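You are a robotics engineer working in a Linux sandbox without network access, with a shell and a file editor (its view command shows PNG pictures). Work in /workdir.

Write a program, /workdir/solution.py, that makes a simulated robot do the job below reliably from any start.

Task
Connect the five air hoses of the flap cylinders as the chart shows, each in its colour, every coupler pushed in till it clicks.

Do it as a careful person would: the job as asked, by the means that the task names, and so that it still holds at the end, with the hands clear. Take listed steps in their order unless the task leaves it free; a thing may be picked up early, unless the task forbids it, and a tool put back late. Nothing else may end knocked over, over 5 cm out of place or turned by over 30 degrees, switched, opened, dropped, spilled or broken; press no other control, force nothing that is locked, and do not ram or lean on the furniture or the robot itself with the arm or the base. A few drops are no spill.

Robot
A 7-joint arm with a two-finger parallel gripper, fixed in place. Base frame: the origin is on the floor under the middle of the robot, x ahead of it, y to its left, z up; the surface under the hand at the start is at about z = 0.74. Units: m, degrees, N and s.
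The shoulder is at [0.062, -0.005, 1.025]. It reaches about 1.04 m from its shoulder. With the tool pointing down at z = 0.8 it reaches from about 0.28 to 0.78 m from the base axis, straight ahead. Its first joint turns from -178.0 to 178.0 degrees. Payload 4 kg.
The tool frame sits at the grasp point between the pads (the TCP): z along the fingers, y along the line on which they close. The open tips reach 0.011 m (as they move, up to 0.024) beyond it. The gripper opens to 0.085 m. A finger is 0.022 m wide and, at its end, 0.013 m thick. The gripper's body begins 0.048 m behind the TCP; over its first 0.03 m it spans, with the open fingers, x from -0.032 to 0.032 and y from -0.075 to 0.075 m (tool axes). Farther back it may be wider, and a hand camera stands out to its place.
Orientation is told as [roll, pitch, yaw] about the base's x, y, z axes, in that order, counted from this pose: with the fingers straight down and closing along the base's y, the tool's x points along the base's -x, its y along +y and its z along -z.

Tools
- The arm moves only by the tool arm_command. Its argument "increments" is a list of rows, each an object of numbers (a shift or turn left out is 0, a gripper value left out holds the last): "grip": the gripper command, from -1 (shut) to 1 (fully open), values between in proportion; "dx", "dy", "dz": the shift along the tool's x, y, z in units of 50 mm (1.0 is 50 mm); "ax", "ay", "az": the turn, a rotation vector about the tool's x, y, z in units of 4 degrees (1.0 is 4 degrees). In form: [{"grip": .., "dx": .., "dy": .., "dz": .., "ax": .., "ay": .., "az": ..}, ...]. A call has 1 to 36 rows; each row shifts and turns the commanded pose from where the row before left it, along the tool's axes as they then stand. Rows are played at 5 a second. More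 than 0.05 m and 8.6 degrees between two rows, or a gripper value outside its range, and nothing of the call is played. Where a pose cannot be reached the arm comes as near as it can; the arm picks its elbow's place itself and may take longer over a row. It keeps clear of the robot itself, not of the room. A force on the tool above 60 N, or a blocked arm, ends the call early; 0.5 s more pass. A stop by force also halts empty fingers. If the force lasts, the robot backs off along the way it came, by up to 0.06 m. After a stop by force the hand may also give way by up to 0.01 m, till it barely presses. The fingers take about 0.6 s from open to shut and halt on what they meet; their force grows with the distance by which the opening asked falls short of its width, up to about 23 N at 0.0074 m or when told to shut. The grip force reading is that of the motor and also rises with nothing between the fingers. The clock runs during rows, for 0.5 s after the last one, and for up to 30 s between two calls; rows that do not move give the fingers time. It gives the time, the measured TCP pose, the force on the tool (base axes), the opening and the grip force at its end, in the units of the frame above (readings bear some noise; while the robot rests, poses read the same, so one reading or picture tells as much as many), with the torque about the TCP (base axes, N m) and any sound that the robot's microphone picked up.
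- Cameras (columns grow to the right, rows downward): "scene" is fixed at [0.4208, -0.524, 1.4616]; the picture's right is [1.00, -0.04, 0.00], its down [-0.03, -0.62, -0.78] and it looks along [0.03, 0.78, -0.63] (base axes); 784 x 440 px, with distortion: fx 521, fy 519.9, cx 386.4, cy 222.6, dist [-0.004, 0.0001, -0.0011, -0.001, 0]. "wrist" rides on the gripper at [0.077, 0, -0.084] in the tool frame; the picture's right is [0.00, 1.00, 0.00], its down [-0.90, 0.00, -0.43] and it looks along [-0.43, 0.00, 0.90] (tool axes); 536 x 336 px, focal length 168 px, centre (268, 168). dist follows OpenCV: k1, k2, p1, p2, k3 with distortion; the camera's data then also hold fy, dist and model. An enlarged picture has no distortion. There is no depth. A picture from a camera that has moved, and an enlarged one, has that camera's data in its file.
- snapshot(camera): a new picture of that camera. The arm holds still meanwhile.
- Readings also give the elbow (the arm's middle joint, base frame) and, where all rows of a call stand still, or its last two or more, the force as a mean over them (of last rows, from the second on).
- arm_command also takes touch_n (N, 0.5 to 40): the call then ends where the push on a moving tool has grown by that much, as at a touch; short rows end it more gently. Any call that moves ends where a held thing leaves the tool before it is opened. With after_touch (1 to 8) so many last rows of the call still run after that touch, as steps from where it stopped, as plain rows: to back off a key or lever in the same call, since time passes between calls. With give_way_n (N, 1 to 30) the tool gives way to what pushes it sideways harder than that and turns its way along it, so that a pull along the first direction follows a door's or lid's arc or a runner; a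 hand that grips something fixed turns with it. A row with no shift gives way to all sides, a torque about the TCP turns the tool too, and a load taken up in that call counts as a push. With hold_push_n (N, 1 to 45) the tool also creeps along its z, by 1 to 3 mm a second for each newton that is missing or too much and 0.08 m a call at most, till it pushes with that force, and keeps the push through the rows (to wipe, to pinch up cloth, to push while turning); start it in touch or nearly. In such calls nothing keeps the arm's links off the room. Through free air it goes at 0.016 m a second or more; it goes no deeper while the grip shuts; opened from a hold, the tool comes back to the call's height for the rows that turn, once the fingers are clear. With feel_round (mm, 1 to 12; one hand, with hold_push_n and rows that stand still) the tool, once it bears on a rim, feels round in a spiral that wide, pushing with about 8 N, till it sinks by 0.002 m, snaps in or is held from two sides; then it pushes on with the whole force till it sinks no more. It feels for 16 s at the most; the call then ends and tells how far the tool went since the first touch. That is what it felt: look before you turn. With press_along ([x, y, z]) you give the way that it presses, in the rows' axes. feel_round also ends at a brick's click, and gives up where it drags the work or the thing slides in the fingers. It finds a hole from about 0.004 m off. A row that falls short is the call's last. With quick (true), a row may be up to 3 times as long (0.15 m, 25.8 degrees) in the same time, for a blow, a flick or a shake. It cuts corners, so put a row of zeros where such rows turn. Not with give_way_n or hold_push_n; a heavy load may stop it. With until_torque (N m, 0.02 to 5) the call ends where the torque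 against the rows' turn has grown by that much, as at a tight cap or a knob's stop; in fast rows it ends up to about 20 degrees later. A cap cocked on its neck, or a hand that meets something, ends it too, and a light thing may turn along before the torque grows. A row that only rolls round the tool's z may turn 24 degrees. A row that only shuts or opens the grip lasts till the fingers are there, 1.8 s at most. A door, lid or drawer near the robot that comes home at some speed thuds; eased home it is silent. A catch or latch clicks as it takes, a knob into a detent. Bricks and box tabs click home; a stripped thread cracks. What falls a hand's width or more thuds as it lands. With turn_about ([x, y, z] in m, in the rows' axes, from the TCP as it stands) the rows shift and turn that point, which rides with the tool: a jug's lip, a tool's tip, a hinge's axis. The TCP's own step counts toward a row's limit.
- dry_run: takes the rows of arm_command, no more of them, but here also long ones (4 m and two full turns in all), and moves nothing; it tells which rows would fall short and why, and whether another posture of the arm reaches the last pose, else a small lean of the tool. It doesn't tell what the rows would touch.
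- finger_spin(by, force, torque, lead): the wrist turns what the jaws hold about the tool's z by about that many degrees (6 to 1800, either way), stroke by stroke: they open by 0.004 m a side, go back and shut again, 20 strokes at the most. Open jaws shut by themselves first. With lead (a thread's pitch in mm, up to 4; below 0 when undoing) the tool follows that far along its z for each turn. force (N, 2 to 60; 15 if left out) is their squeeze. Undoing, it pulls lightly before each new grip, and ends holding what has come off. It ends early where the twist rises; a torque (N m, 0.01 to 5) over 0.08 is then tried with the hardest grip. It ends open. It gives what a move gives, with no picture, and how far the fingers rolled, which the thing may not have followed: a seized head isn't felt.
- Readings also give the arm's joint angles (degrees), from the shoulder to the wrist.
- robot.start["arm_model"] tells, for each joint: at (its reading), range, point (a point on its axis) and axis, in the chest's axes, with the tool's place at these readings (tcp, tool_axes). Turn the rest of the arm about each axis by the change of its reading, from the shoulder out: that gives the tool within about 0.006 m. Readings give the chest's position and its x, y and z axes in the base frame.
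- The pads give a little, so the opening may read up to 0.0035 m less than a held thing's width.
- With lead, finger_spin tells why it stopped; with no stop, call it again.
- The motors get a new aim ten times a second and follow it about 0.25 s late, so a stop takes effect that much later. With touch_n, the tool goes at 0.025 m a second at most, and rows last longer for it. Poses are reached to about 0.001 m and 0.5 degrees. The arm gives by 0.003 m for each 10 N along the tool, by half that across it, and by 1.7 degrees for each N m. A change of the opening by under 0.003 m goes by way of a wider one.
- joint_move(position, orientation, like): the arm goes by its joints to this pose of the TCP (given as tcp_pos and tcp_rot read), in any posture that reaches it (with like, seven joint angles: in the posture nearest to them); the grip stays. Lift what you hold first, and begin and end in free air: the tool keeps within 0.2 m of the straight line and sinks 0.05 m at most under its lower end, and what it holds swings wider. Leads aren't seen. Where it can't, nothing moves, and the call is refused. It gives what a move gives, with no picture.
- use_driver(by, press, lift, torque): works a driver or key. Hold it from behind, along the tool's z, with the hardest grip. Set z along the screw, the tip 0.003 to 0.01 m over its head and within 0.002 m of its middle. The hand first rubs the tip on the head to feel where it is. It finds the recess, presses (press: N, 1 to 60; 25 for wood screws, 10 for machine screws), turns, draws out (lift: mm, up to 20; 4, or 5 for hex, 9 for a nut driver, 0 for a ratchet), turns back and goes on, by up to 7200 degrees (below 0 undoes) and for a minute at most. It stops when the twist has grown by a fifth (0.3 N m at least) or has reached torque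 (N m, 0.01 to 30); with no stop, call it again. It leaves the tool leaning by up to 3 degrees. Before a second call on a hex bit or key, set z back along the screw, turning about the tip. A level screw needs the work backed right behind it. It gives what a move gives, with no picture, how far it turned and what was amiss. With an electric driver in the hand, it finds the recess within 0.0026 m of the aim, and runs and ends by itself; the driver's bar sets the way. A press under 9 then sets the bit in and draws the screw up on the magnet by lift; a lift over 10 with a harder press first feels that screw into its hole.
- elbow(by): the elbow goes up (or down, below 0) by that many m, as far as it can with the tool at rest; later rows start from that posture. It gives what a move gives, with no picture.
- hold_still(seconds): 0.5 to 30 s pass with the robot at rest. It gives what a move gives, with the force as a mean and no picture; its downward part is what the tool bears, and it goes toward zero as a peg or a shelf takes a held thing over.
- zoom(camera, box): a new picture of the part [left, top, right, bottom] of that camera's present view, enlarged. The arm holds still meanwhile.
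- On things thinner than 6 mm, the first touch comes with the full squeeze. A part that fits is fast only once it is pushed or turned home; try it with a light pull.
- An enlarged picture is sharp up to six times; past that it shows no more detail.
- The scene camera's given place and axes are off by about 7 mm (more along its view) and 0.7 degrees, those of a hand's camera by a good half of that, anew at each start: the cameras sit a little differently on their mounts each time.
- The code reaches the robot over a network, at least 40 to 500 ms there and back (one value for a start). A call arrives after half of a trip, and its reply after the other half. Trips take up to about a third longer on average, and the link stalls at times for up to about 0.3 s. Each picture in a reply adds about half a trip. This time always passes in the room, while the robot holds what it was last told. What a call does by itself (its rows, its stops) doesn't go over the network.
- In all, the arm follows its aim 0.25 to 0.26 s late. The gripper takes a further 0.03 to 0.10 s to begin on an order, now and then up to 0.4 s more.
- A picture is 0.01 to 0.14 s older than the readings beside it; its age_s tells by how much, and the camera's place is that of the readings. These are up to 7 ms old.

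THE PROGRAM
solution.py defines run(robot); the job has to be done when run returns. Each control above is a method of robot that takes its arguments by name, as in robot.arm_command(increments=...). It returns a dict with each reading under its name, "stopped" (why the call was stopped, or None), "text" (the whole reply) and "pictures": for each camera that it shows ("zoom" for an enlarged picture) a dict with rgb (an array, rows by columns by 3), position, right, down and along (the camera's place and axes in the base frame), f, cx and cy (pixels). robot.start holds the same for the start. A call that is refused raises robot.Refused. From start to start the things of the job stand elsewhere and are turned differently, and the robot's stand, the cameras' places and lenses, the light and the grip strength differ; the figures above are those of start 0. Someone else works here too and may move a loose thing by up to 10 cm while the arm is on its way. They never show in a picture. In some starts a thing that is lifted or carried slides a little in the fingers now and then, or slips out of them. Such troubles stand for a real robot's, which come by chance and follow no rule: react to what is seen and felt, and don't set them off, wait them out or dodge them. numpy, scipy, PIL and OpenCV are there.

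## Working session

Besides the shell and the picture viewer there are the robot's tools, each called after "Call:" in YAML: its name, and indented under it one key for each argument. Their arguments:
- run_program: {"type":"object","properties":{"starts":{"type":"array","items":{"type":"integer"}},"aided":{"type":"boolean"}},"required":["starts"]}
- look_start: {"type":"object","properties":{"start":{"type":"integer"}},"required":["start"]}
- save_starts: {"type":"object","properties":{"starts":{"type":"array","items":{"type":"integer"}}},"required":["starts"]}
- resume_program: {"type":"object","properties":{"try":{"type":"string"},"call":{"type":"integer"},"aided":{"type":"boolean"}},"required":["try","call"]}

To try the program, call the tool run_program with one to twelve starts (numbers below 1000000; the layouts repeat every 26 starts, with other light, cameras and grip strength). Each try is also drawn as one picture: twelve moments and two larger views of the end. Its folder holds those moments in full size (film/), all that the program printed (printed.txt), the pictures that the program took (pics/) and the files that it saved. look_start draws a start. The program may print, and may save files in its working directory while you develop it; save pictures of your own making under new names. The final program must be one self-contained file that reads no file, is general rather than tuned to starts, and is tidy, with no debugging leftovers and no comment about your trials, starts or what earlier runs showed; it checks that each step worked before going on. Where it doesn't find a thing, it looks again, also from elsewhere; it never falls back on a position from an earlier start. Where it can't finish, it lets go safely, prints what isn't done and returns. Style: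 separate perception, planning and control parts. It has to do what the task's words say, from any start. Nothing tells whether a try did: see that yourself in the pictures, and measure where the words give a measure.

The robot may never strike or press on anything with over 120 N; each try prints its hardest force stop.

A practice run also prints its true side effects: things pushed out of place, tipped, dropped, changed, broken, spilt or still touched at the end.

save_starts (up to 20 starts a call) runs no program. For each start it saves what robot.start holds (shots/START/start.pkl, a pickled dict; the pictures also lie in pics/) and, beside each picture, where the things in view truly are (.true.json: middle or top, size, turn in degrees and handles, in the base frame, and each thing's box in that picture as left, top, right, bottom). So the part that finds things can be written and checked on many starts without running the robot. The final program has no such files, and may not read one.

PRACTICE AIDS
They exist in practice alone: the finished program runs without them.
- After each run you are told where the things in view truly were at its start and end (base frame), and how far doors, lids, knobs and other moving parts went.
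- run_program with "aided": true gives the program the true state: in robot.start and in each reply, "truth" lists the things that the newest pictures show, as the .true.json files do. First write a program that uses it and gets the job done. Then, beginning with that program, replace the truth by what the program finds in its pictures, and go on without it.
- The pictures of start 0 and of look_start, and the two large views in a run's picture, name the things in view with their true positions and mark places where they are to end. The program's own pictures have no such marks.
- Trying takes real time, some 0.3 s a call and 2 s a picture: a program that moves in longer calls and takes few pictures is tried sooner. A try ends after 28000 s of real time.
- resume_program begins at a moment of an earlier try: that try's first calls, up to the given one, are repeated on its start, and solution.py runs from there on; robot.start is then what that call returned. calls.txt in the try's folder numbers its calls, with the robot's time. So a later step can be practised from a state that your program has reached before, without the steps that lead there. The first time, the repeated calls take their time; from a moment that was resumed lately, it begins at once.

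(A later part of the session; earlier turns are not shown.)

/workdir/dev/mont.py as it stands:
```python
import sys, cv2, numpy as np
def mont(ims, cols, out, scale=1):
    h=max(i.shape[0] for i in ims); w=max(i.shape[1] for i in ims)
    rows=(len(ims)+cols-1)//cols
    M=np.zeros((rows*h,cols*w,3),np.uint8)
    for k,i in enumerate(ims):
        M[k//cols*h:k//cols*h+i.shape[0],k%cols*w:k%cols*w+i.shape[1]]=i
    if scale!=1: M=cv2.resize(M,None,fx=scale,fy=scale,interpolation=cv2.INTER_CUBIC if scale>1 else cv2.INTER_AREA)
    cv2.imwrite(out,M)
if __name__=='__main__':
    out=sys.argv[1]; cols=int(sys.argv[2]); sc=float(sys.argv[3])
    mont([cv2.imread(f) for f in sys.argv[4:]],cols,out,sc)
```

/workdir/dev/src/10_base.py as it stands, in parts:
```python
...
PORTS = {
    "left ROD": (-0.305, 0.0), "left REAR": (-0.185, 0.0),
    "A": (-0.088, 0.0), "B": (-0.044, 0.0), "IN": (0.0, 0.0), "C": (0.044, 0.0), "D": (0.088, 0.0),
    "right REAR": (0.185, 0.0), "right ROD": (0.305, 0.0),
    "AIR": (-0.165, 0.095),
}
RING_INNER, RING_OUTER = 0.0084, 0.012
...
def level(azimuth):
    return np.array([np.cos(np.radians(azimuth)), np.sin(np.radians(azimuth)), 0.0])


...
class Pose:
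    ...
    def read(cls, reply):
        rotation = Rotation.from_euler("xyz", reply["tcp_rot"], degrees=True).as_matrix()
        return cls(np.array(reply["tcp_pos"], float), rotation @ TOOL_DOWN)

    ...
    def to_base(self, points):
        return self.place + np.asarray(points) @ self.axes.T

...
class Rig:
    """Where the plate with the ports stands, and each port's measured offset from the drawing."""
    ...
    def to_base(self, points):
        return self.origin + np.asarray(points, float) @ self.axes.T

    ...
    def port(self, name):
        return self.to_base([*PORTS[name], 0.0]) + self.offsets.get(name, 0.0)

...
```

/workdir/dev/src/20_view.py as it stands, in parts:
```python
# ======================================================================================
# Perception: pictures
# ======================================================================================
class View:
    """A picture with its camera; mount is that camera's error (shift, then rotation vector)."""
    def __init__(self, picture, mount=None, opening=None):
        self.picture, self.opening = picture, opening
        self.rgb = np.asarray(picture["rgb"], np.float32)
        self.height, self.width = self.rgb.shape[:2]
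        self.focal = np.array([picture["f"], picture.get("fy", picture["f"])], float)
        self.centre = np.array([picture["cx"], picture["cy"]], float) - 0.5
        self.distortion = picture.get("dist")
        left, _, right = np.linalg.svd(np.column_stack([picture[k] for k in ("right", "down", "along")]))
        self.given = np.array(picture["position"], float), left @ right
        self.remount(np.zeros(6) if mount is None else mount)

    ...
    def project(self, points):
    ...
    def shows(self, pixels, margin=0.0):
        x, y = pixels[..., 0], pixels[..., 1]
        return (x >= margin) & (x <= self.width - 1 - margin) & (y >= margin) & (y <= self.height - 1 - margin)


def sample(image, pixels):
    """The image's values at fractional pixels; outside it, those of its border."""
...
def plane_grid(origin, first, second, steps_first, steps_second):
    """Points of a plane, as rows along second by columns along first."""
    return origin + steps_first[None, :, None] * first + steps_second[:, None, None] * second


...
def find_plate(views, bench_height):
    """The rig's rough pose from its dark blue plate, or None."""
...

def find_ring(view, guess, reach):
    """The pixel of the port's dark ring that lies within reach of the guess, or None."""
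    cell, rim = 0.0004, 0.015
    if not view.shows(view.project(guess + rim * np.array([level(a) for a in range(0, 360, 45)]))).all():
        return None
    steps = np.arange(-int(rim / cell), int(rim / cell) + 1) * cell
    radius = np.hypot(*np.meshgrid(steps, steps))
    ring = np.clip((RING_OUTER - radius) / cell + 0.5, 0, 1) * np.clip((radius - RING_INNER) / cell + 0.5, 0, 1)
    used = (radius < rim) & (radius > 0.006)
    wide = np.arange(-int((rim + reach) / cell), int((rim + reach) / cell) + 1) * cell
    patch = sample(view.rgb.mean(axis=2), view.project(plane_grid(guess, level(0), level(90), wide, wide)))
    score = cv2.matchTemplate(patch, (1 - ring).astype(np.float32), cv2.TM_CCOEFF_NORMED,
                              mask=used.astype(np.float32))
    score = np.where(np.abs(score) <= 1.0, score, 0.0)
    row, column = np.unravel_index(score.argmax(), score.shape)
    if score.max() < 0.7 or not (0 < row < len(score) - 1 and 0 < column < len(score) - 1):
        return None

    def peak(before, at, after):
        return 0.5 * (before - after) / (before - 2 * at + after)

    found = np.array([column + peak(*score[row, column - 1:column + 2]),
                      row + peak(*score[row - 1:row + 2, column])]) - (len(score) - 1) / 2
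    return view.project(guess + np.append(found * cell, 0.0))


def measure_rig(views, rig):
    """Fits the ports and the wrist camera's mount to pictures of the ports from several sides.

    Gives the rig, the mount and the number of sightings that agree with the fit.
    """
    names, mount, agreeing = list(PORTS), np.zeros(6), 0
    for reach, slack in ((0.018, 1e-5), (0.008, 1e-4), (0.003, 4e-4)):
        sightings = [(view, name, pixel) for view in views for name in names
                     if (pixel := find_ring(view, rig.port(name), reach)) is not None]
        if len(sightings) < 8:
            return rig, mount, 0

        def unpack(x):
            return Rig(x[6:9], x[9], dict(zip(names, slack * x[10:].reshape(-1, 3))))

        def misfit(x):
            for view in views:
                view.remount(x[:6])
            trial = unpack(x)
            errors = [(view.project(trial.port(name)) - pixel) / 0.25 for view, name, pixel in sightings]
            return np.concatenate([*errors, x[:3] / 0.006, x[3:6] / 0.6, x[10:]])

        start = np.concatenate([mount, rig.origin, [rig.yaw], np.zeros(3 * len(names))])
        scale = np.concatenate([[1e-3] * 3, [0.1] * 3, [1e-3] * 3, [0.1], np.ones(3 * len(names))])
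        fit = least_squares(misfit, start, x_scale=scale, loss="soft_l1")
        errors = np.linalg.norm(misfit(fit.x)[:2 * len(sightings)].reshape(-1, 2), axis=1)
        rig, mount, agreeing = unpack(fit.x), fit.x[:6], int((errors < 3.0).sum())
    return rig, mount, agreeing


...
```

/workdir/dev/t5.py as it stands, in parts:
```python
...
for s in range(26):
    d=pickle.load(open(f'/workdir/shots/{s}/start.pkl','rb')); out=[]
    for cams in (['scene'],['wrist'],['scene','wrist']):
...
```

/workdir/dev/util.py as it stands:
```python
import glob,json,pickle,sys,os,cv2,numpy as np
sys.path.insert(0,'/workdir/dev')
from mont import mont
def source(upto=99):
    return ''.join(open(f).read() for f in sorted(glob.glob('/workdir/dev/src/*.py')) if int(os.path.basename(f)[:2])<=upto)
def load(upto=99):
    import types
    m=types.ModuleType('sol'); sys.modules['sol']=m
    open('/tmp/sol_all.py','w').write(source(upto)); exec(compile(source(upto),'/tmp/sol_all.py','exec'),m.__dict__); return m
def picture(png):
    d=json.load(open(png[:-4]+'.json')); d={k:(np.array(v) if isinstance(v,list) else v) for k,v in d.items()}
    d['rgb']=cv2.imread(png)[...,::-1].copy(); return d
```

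View /workdir/start0/pics/000_scene.png

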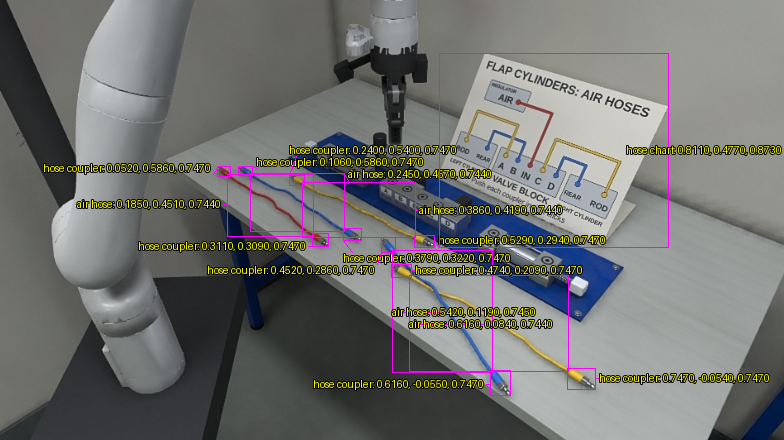

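```bash
cd /workdir/dev && cat > t6.py <<'E'
from util import *
S=load()
P='/workdir/runs/009_start4/pics/'
vs=[S.View(picture(P+'%03d_zoom.png'%k)) for k in (5,7,10,12,15,17)]
rig=S.Rig(np.array([0.44546818,0.36503623,0.7895]),-44.5)
ims=[]
for v in vs:
    im=v.rgb[...,::-1].astype(np.uint8).copy()
    for n in S.PORTS:
        p=v.project(rig.port(n)); cv2.circle(im,tuple(int(x) for x in p),3,(0,0,255),-1)
    ims.append(im)
mont(ims,3,'a.png')
E
python3 t6.py
```

```text
(no output)
```

View /workdir/dev/a.png

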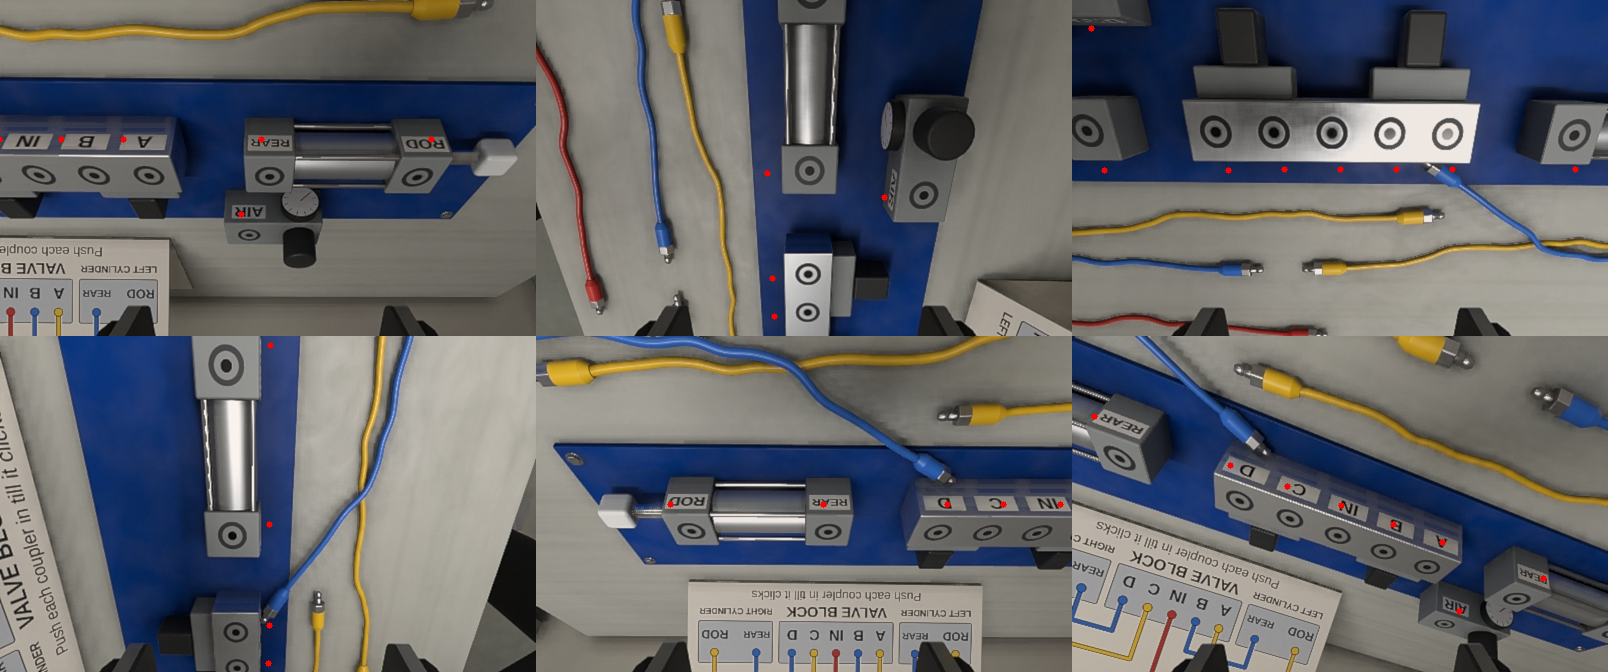

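```bash
cd /workdir/dev && python3 - <<'E'
import re
s=open('src/20_view.py').read()
a=s.index('def find_ring'); b=s.index('def measure_rig')
s=s[:a]+'''def ring_scores(view, guess, reach, cell):
    """How well a port's dark ring fits at each level shift from the guess, as rows of y by columns of x."""
    rim = 0.015
    steps = np.arange(-int(rim / cell), int(rim / cell) + 1) * cell
    radius = np.hypot(*np.meshgrid(steps, steps))
    ring = np.clip((RING_OUTER - radius) / cell + 0.5, 0, 1) * np.clip((radius - RING_INNER) / cell + 0.5, 0, 1)
    used = (radius < rim) & (radius > 0.006)
    wide = np.arange(-int((rim + reach) / cell), int((rim + reach) / cell) + 1) * cell
    patch = sample(view.grey, view.project(plane_grid(guess, level(0), level(90), wide, wide)))
    score = cv2.matchTemplate(patch, (1 - ring).astype(np.float32), cv2.TM_CCOEFF_NORMED,
                              mask=used.astype(np.float32))
    return np.where(np.abs(score) <= 1.0, score, 0.0)


def find_ring(view, guess, reach):
    """The pixel of the port's dark ring that lies within reach of the guess, or None."""
    cell = 0.0004
    if not view.shows(view.project(guess + 0.015 * np.array([level(a) for a in range(0, 360, 45)]))).all():
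        return None
    score = ring_scores(view, guess, reach, cell)
    row, column = np.unravel_index(score.argmax(), score.shape)
    if score.max() < 0.7 or not (0 < row < len(score) - 1 and 0 < column < len(score) - 1):
        return None

    def peak(before, at, after):
        return 0.5 * (before - after) / (before - 2 * at + after)

    found = np.array([column + peak(*score[row, column - 1:column + 2]),
                      row + peak(*score[row - 1:row + 2, column])]) - (len(score) - 1) / 2
    return view.project(guess + np.append(found * cell, 0.0))


def centred_on_ports(views, rig):
    """The rig shifted and turned to where the most rings lie near its ports."""
    cell = 0.001

    def match(yaw):
        trial = Rig(rig.origin, yaw)
        votes = sum(ndimage.maximum_filter((ring_scores(view, trial.port(name), 0.07, cell) - 0.6).clip(0), 11)
                    for view in views for name in PORTS if view.shows(view.project(trial.port(name)), -60))
        votes = ndimage.gaussian_filter(votes, 3.0)
        shift = np.array(np.unravel_index(votes.argmax(), votes.shape))[::-1] - (len(votes) - 1) / 2
        return votes.max(), Rig(rig.origin + np.append(shift * cell, 0.0), yaw)

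    return max(map(match, rig.yaw + np.array([-3.0, -1.5, 0.0, 1.5, 3.0])), key=lambda m: m[0])[1]


'''+s[b:]
s=s.replace('''    names, mount, agreeing = list(PORTS), np.zeros(6), 0
    for reach, slack in ((0.018, 1e-5),''','''    names, mount, agreeing = list(PORTS), np.zeros(6), 0
    rig = centred_on_ports(views, rig)
    for reach, slack in ((0.016, 1e-5),''')
s=s.replace('''        self.height, self.width = self.rgb.shape[:2]
''','''        self.grey = self.rgb.mean(axis=2)
        self.height, self.width = self.grey.shape
''')
open('src/20_view.py','w').write(s)
E
cat > t6.py <<'E'
from util import *
import time
S=load()
P='/workdir/runs/009_start4/pics/'
vs=[S.View(picture(P+'%03d_zoom.png'%k)) for k in (5,7,10,12,15,17)]
rig=S.Rig(np.array([0.44546818,0.36503623,0.7895]),-44.5)
t0=time.time(); rig,m,n=S.measure_rig(vs,rig)
print(rig.origin,rig.yaw,m,n,time.time()-t0,{k:(v*1000).round(2).tolist() for k,v in rig.offsets.items()})
pickle.dump((rig.origin,rig.yaw,rig.offsets,m),open('cal4.pkl','wb'))
ims=[]
for s in range(26):
    d=pickle.load(open(f'/workdir/shots/{s}/start.pkl','rb')); v=S.View(d['pictures']['scene'])
    r=S.find_plate([v],0.74)
    g=S.plane_grid(r.to_base([0,0,S.BENCH_Z]),r.right,-r.back,np.arange(-0.58,0.58,0.0025),np.arange(-0.14,0.36,0.0025))
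    im=S.sample(v.rgb,v.project(g))[...,::-1].astype(np.uint8).copy(); cv2.putText(im,str(s),(5,20),0,0.7,(255,255,255),2); ims.append(im)
mont(ims,4,'a.png')
E
python3 t6.py
```

```text
[0.46360465 0.39225238 0.78972264] -45.02051383582925 [-0.00046937 -0.00459874 -0.00624505 -0.45959479  0.22706015 -0.02823087] 32 3.4023067951202393 {'left ROD': [-0.02, 0.01, 0.0], 'left REAR': [-0.05, 0.04, 0.01], 'A': [0.0, 0.02, 0.0], 'B': [-0.01, 0.03, 0.04], 'IN': [0.02, 0.03, -0.04], 'C': [-0.01, -0.02, -0.05], 'D': [0.03, -0.04, -0.05], 'right REAR': [0.02, -0.08, 0.08], 'right ROD': [0.04, -0.02, -0.04], 'AIR': [-0.02, 0.03, 0.05]}
```

View /workdir/dev/a.png

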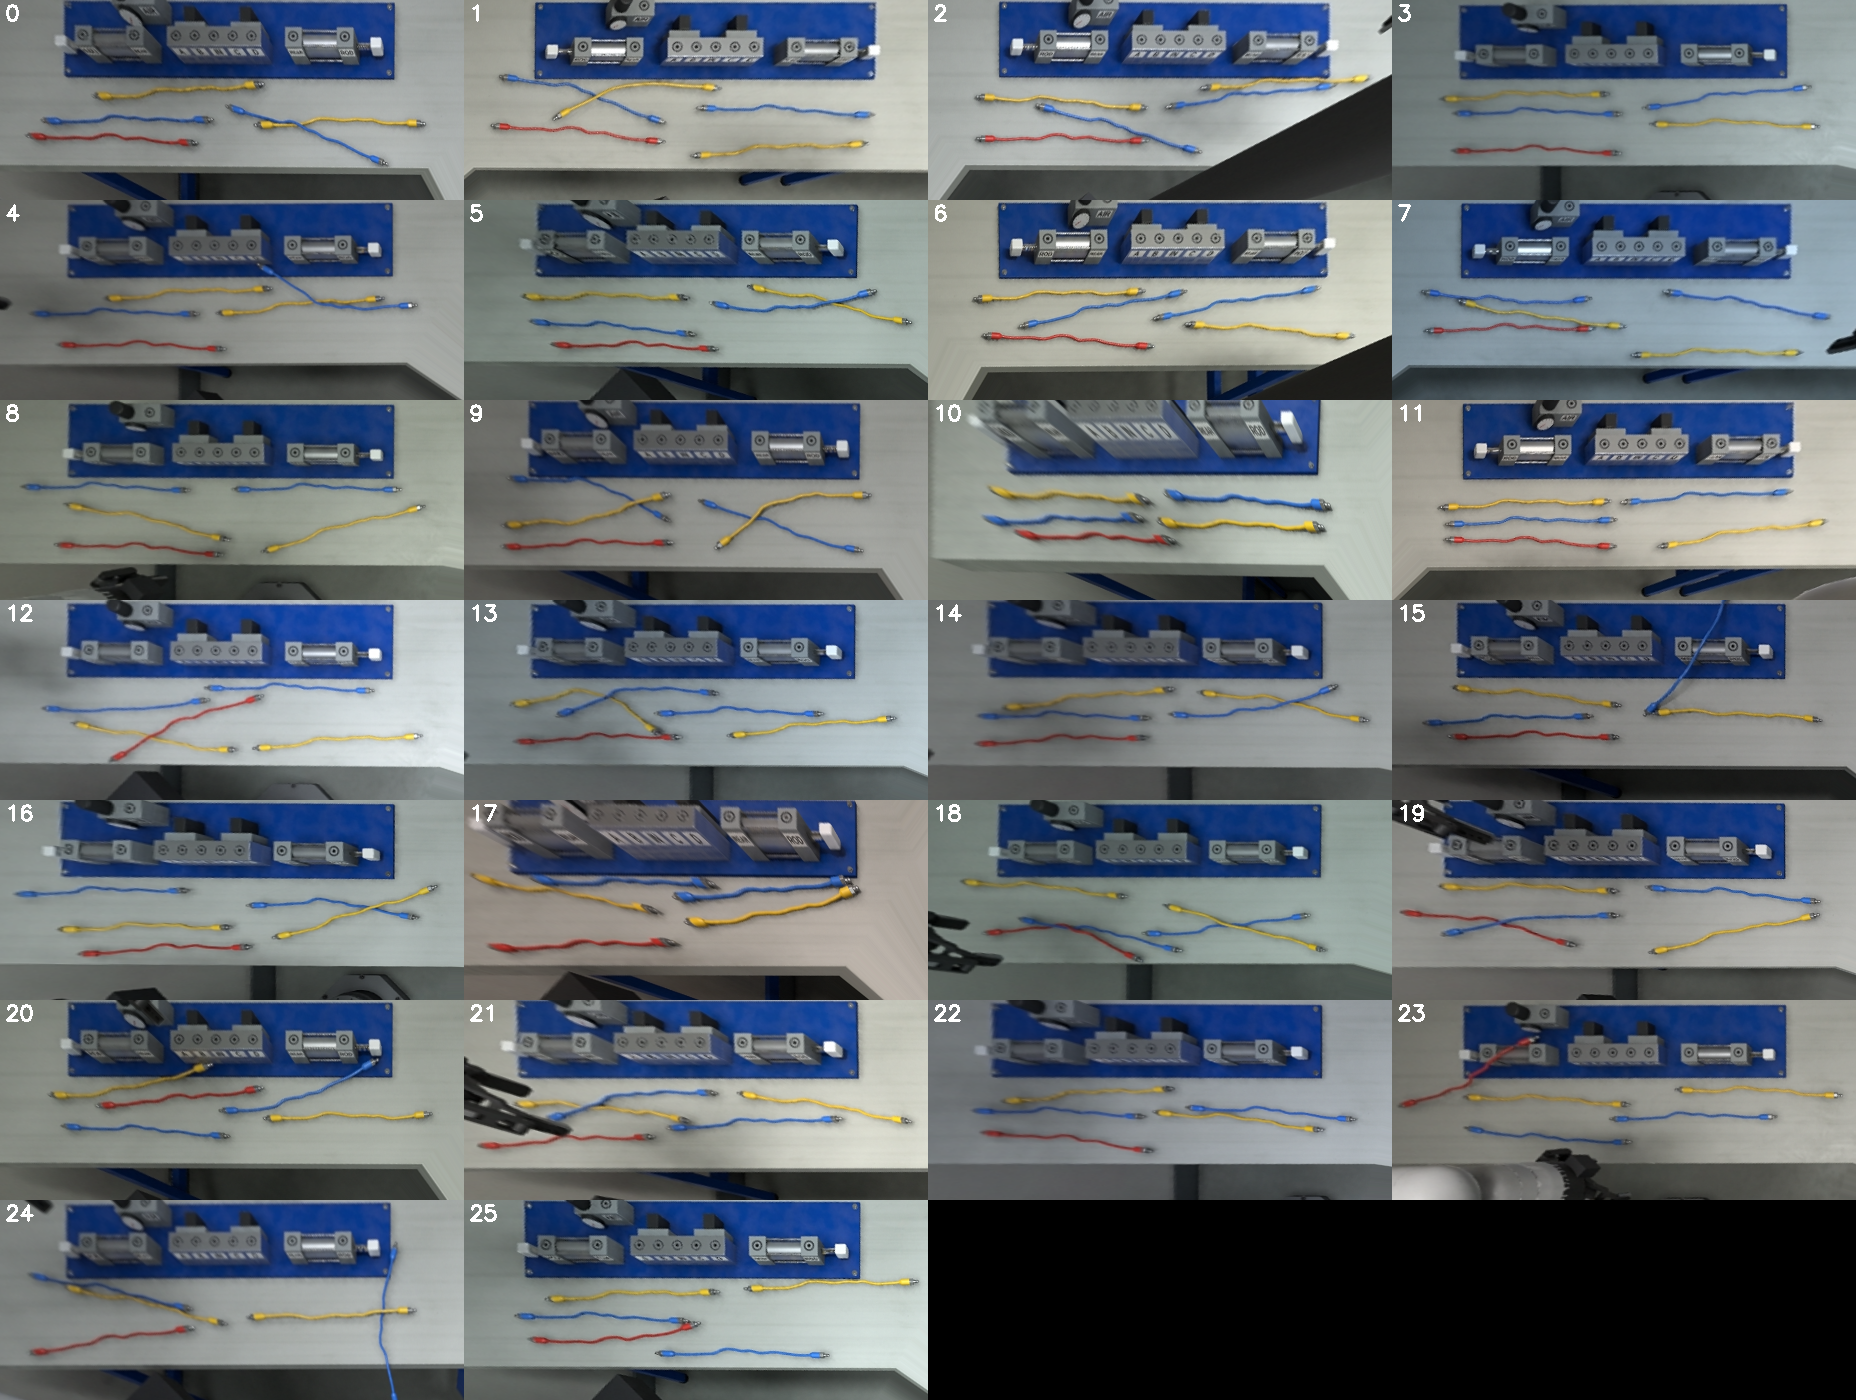

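```bash
cd /workdir && ls runs/007_start0 runs/007_start0/pics runs/008_start0 runs/008_start0/pics; cat runs/007_start0/printed.txt | cut -c1-260; sed -n '/^def run/,$p' runs/007_start0/solution.py
```

```text
runs/007_start0:
calls.txt
film
film.png
pics
printed.txt
s1.pkl
s2.pkl
s3.pkl
s4.pkl
s5.pkl
s6.pkl
s7.pkl
solution.py
w0.pkl
w1.pkl
w2.pkl
w3.pkl
w4.pkl
w5.pkl

runs/007_start0/pics:
000_scene.json
000_scene.png
000_wrist.json
000_wrist.png
005_wrist.json
005_wrist.png
006_zoom.json
006_zoom.png
010_wrist.json
010_wrist.png
011_zoom.json
011_zoom.png
012_scene.json
012_scene.png
013_zoom.json
013_zoom.png
015_wrist.json
015_wrist.png
016_zoom.json
016_zoom.png
017_scene.json
017_scene.png
018_zoom.json
018_zoom.png
020_wrist.json
020_wrist.png
021_zoom.json
021_zoom.png
022_scene.json
022_scene.png
023_zoom.json
023_zoom.png
026_wrist.json
026_wrist.png
027_zoom.json
027_zoom.png
028_scene.json
028_scene.png
029_zoom.json
029_zoom.png
041_wrist.json
041_wrist.png
042_zoom.json
042_zoom.png
043_scene.json
043_scene.png
044_zoom.json
044_zoom.png
047_scene.json
047_scene.png
048_zoom.json
048_zoom.png
050_scene.json
050_scene.png
051_zoom.json
051_zoom.png

runs/008_start0:
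calls.txt
film
film.png
pics
printed.txt
solution.py

runs/008_start0/pics:
033_scene.json
033_scene.png
037_scene.json
037_scene.png
041_scene.json
041_scene.png
045_scene.json
045_scene.png
049_scene.json
049_scene.png
053_scene.json
053_scene.png
057_scene.json
057_scene.png
062_scene.json
062_scene.png
064_scene.json
064_scene.png
066_scene.json
066_scene.png
068_scene.json
068_scene.png
jmove [  80.52122596   33.6323912     9.18673872   97.42577312   25.94492357
   70.67433419 -134.40195759]
clock: 14.6 | tcp_pos: [0.3015, 0.32, 0.916] | tcp_rot: [-0.1, 35.2, 130.9] | force: [0.2, 0.5, -0.1] | ft_torque: [-0.02, 0.0, 0.01] | opening: 0.0854 | grasp_force: 0.0 | joint angles: [81.5, 33.8, 10.5, 97.4, 25.4, 70.5, -134.0] | elbow: [0.1016, 0.2309, 1.
grip -0.2 clock: 15.7 | tcp_pos: [0.3015, 0.32, 0.916] | tcp_rot: [-0.1, 35.1, 130.9] | force: [0.9, -0.2, 0.4] | mean force: [-0.13, 0.15, 0.07] | ft_torque: [-0.02, -0.01, 0.01] | opening: 0.0341 | grasp_force: 0.0 | joint angles: [81.5, 33.7, 10.5, 97.4, 25
move [0.3015 0.3199 0.7961] [  0.  35. 131.] -> clock: 16.9 | tcp_pos: [0.3014, 0.3197, 0.7947] | tcp_rot: [0.3, 34.9, 130.9] | force: [0.5, -0.7, -0.2] | ft_torque: [0.0, -0.03, -0.01] | opening: 0.0341 | grasp_force: 0.1 | joint angles: [81.6, 46.6, 11.1, 10
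move [0.3015 0.3199 0.7661] [  0.  35. 131.] -> clock: 18.9 | tcp_pos: [0.3007, 0.3201, 0.7687] | tcp_rot: [-0.2, 35.1, 131.1] | force: [0.3, -0.2, -0.5] | ft_torque: [-0.01, 0.03, -0.01] | opening: 0.0341 | grasp_force: 0.0 | joint angles: [81.9, 49.7, 11.0, 
grip -1 clock: 19.8 | tcp_pos: [0.3006, 0.3201, 0.7685] | tcp_rot: [-0.2, 35.1, 131.1] | force: [-0.3, -0.3, 0.1] | mean force: [-0.27, -0.26, -0.31] | ft_torque: [0.0, -0.01, 0.03] | opening: 0.0139 | grasp_force: 22.9 | joint angles: [81.9, 49.7, 11.0, 102.4
in hand [-9.44936331e-05 -3.72483234e-04  2.64583130e-02] [0.81814847 0.00375246 0.57499478]
s1 []
move [0.3007 0.3201 0.9187] [ -0.2  35.1 131.1] -> clock: 22.1 | tcp_pos: [0.3013, 0.3195, 0.9177] | tcp_rot: [-0.3, 34.9, 131.2] | force: [0.3, 0.2, 0.2] | ft_torque: [-0.03, -0.02, 0.02] | opening: 0.0139 | grasp_force: 23.0 | joint angles: [81.9, 33.2, 11.1
s2 [([0.078, 0.56, 0.749], -48.0, 73), ([0.312, 0.308, 0.896], -156.0, 90)]
move [0.5186 0.3767 0.9279] [  0. -55.  45.] -> clock: 27.1 | tcp_pos: [0.519, 0.3771, 0.9276] | tcp_rot: [0.2, -54.9, 44.6] | force: [0.1, 0.5, 0.1] | ft_torque: [-0.02, -0.02, -0.02] | opening: 0.0139 | grasp_force: 23.0 | joint angles: [10.0, 35.2, -34.7, 1
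s3 [([0.357, 0.457, 0.762], 76.0, 23), ([0.534, 0.392, 0.912], -135.0, 2)]
move [0.5186 0.3767 0.8339] [  0. -55.  45.] -> clock: 29.2 | tcp_pos: [0.519, 0.3779, 0.833] | tcp_rot: [0.2, -54.9, 44.8] | force: [0.2, -0.4, 0.3] | ft_torque: [-0.04, -0.03, -0.02] | opening: 0.0139 | grasp_force: 22.9 | joint angles: [12.1, 51.1, -32.3, 1
move [0.5186 0.3767 0.8319] [  0. -55.  45.] -> clock: 30.0 | tcp_pos: [0.5192, 0.3767, 0.8321] | tcp_rot: [-0.5, -55.2, 45.8] | force: [0.1, -0.5, -1.0] | ft_torque: [0.03, 0.0, -0.01] | opening: 0.0139 | grasp_force: 23.0 | joint angles: [11.8, 51.5, -32.3, 
s4 [([0.357, 0.457, 0.762], 77.0, 23), ([0.534, 0.392, 0.816], -134.0, 2)]
move [0.5186 0.3767 0.8279] [  0. -55.  45.] -> clock: 31.2 | tcp_pos: [0.5178, 0.3759, 0.8282] | tcp_rot: [0.1, -54.9, 44.8] | force: [1.1, 0.7, 1.0] | ft_torque: [0.02, -0.05, 0.03] | opening: 0.0139 | grasp_force: 23.3 | joint angles: [12.4, 51.7, -31.7, 12
move [0.5186 0.3767 0.8259] [  0. -55.  45.] -> clock: 32.0 | tcp_pos: [0.5189, 0.3769, 0.8268] | tcp_rot: [0.1, -54.9, 44.8] | force: [0.0, 0.7, 1.7] | ft_torque: [0.03, -0.01, 0.0] | opening: 0.0139 | grasp_force: 22.8 | joint angles: [12.5, 52.1, -31.6, 125
move [0.5186 0.3767 0.8239] [  0. -55.  45.] -> clock: 32.8 | tcp_pos: [0.5186, 0.377, 0.8252] | tcp_rot: [0.0, -55.1, 44.9] | force: [0.2, -1.0, 3.1] | ft_torque: [-0.01, -0.02, -0.01] | opening: 0.0139 | grasp_force: 23.7 | joint angles: [12.5, 52.5, -31.6, 
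move [0.5186 0.3767 0.8219] [  0. -55.  45.] -> clock: 33.6 | tcp_pos: [0.5186, 0.3769, 0.8224] | tcp_rot: [0.0, -55.2, 44.9] | force: [-0.1, -0.3, 4.8] | ft_torque: [0.06, -0.06, -0.02] | opening: 0.0139 | grasp_force: 22.6 | joint angles: [12.5, 53.1, -31.5,
move [0.5186 0.3767 0.8199] [  0. -55.  45.] -> clock: 34.5 | tcp_pos: [0.5185, 0.3769, 0.8214] | tcp_rot: [0.0, -55.5, 45.0] | force: [-1.9, 0.2, 5.9] | ft_torque: [0.1, -0.05, 0.02] | opening: 0.0139 | grasp_force: 22.6 | joint angles: [12.3, 53.4, -31.6, 12
move [0.5186 0.3767 0.8179] [  0. -55.  45.] -> clock: 35.3 | tcp_pos: [0.5187, 0.3766, 0.8209] | tcp_rot: [0.0, -55.6, 45.5] | force: [0.0, 0.8, 10.0] | ft_torque: [0.17, -0.11, 0.03] | opening: 0.0139 | grasp_force: 22.2 | joint angles: [11.9, 53.7, -31.7, 1
move [0.5186 0.3767 0.8159] [  0. -55.  45.] -> clock: 36.0 | tcp_pos: [0.5188, 0.3774, 0.816] | tcp_rot: [-0.1, -55.0, 44.8] | force: [0.0, 1.3, 10.3] | ft_torque: [0.17, -0.15, 0.0] | opening: 0.0139 | grasp_force: 22.8 | joint angles: [12.8, 54.0, -31.3, 12
move [0.5186 0.3767 0.8139] [  0. -55.  45.] -> clock: 36.8 | tcp_pos: [0.5187, 0.3773, 0.8159] | tcp_rot: [-0.2, -55.0, 45.1] | force: [-0.8, 1.6, 13.3] | ft_torque: [0.25, -0.18, 0.03] | opening: 0.0139 | grasp_force: 22.5 | joint angles: [12.7, 54.0, -31.4,
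move [0.5186 0.3767 0.8119] [  0. -55.  45.] -> clock: 37.6 | tcp_pos: [0.5187, 0.377, 0.8156] | tcp_rot: [0.2, -55.6, 45.0] | force: [-3.4, -0.6, 19.2] | ft_torque: [0.24, -0.24, 0.02] | opening: 0.0139 | grasp_force: 23.2 | joint angles: [12.1, 54.7, -31.6, 
move [0.5186 0.3767 0.8099] [  0. -55.  45.] -> clock: 38.4 | tcp_pos: [0.5183, 0.3768, 0.8129] | tcp_rot: [-0.1, -55.0, 45.1] | force: [-3.4, -1.6, 21.6] | ft_torque: [0.26, -0.17, 0.04] | opening: 0.0139 | grasp_force: 22.8 | joint angles: [12.6, 54.6, -31.4
s5 [([0.534, 0.393, 0.801], -135.0, 1)]
grip -0.3 clock: 40.2 | tcp_pos: [0.5182, 0.3767, 0.8128] | tcp_rot: [0.0, -55.0, 45.0] | force: [-0.1, 0.5, 0.3] | mean force: [-0.02, 0.17, 0.54] | ft_torque: [-0.04, 0.0, 0.01] | opening: 0.0296 | grasp_force: 0.2 | joint angles: [12.4, 54.7, -31.6, 125.8, 
move [0.4604 0.3189 0.8703] [ -0.1 -55.   45.1] -> clock: 41.8 | tcp_pos: [0.4616, 0.3174, 0.8573] | tcp_rot: [0.1, -53.3, 44.9] | force: [-0.1, -0.2, 0.5] | ft_torque: [0.04, 0.03, 0.02] | opening: 0.0296 | grasp_force: 0.1 | joint angles: [6.3, 44.6, -35.1, 
s6 [([0.534, 0.393, 0.801], -135.0, 1)]
s7 [([0.534, 0.393, 0.801], -135.0, 1)]
def run(robot):
    a=Arm(robot); kin=Kin(robot.start)
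    n=unit([1,1,0]); t=unit([1,-1,0]); IN=np.array([0.5342,0.3918,0.7893])
    c=np.array([0.311,0.309,0.747]); az=np.radians(-139+90); d=np.array([np.cos(az),np.sin(az),0])
    th=np.radians(35); z=d*np.sin(th)-UP*np.cos(th); R=tool_frame(z,d)
    corner=c-0.0100*d; corner[2]=0.7405
    P=corner-0.0235*z+0.011*R[:,0]
    jmove(a,kin,P+0.15*UP,R,[[30,30,0,90,0,60,-75]])
    a.grip(-0.2)
    a.move(P+0.03*UP,R); a.zoom('wrist',c,60,'w0')
    a.move(P,R,step=0.01,touch_n=5); a.grip(-1)
    cl=a.R.T@(c-a.p); dl=a.R.T@d; print('in hand',cl,dl)
    a.zoom('wrist',c,45,'w1'); show(robot,a,'s1',c,130)
    a.move(a.p+0.15*UP,step=0.03); a.zoom('wrist',a.p+a.R@cl,45,'w2'); show(robot,a,'s2',a.p)
    port=IN
    Ri=tool_frame(n*np.cos(th)-UP*np.sin(th),-UP)
    Pi=port+0.0235*UP-Ri@cl
    a.move(Pi+0.10*UP,Ri,step=0.03,ang=6); a.zoom('wrist',a.p+a.R@cl,45,'w3'); show(robot,a,'s3',a.p)
    a.move(Pi+0.006*UP,Ri,step=0.02);a.move(Pi+0.004*UP,Ri); a.zoom('wrist',a.p+a.R@cl,45,'w4'); show(robot,a,'s4',port,66)
    for k in range(10):
        a.move(Pi-0.002*k*UP,Ri)
        if a.last['force'][2]>30 or 'click' in a.last['text']: break
    a.zoom('wrist',a.p+a.R@cl,45,'w5'); show(robot,a,'s5',port,66)
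    a.grip(-0.3); a.move(a.p-0.1*a.R[:,2],step=0.02); show(robot,a,'s6',port)
    robot.hold_still(seconds=3); show(robot,a,'s7',port)
```

```bash
cd /workdir/runs/007_start0/pics && python3 ../../../dev/mont.py ../../../dev/a.png 3 1 006_zoom.png 011_zoom.png 016_zoom.png 021_zoom.png 027_zoom.png 042_zoom.png 026_wrist.png ../../009_start4/pics/029_zoom.png ../../009_start4/pics/033_zoom.png; python3 ../../../dev/mont.py ../../../dev/b.png 2 1 023_zoom.png 029_zoom.png 044_zoom.png 051_zoom.png
```

```text
(no output)
```

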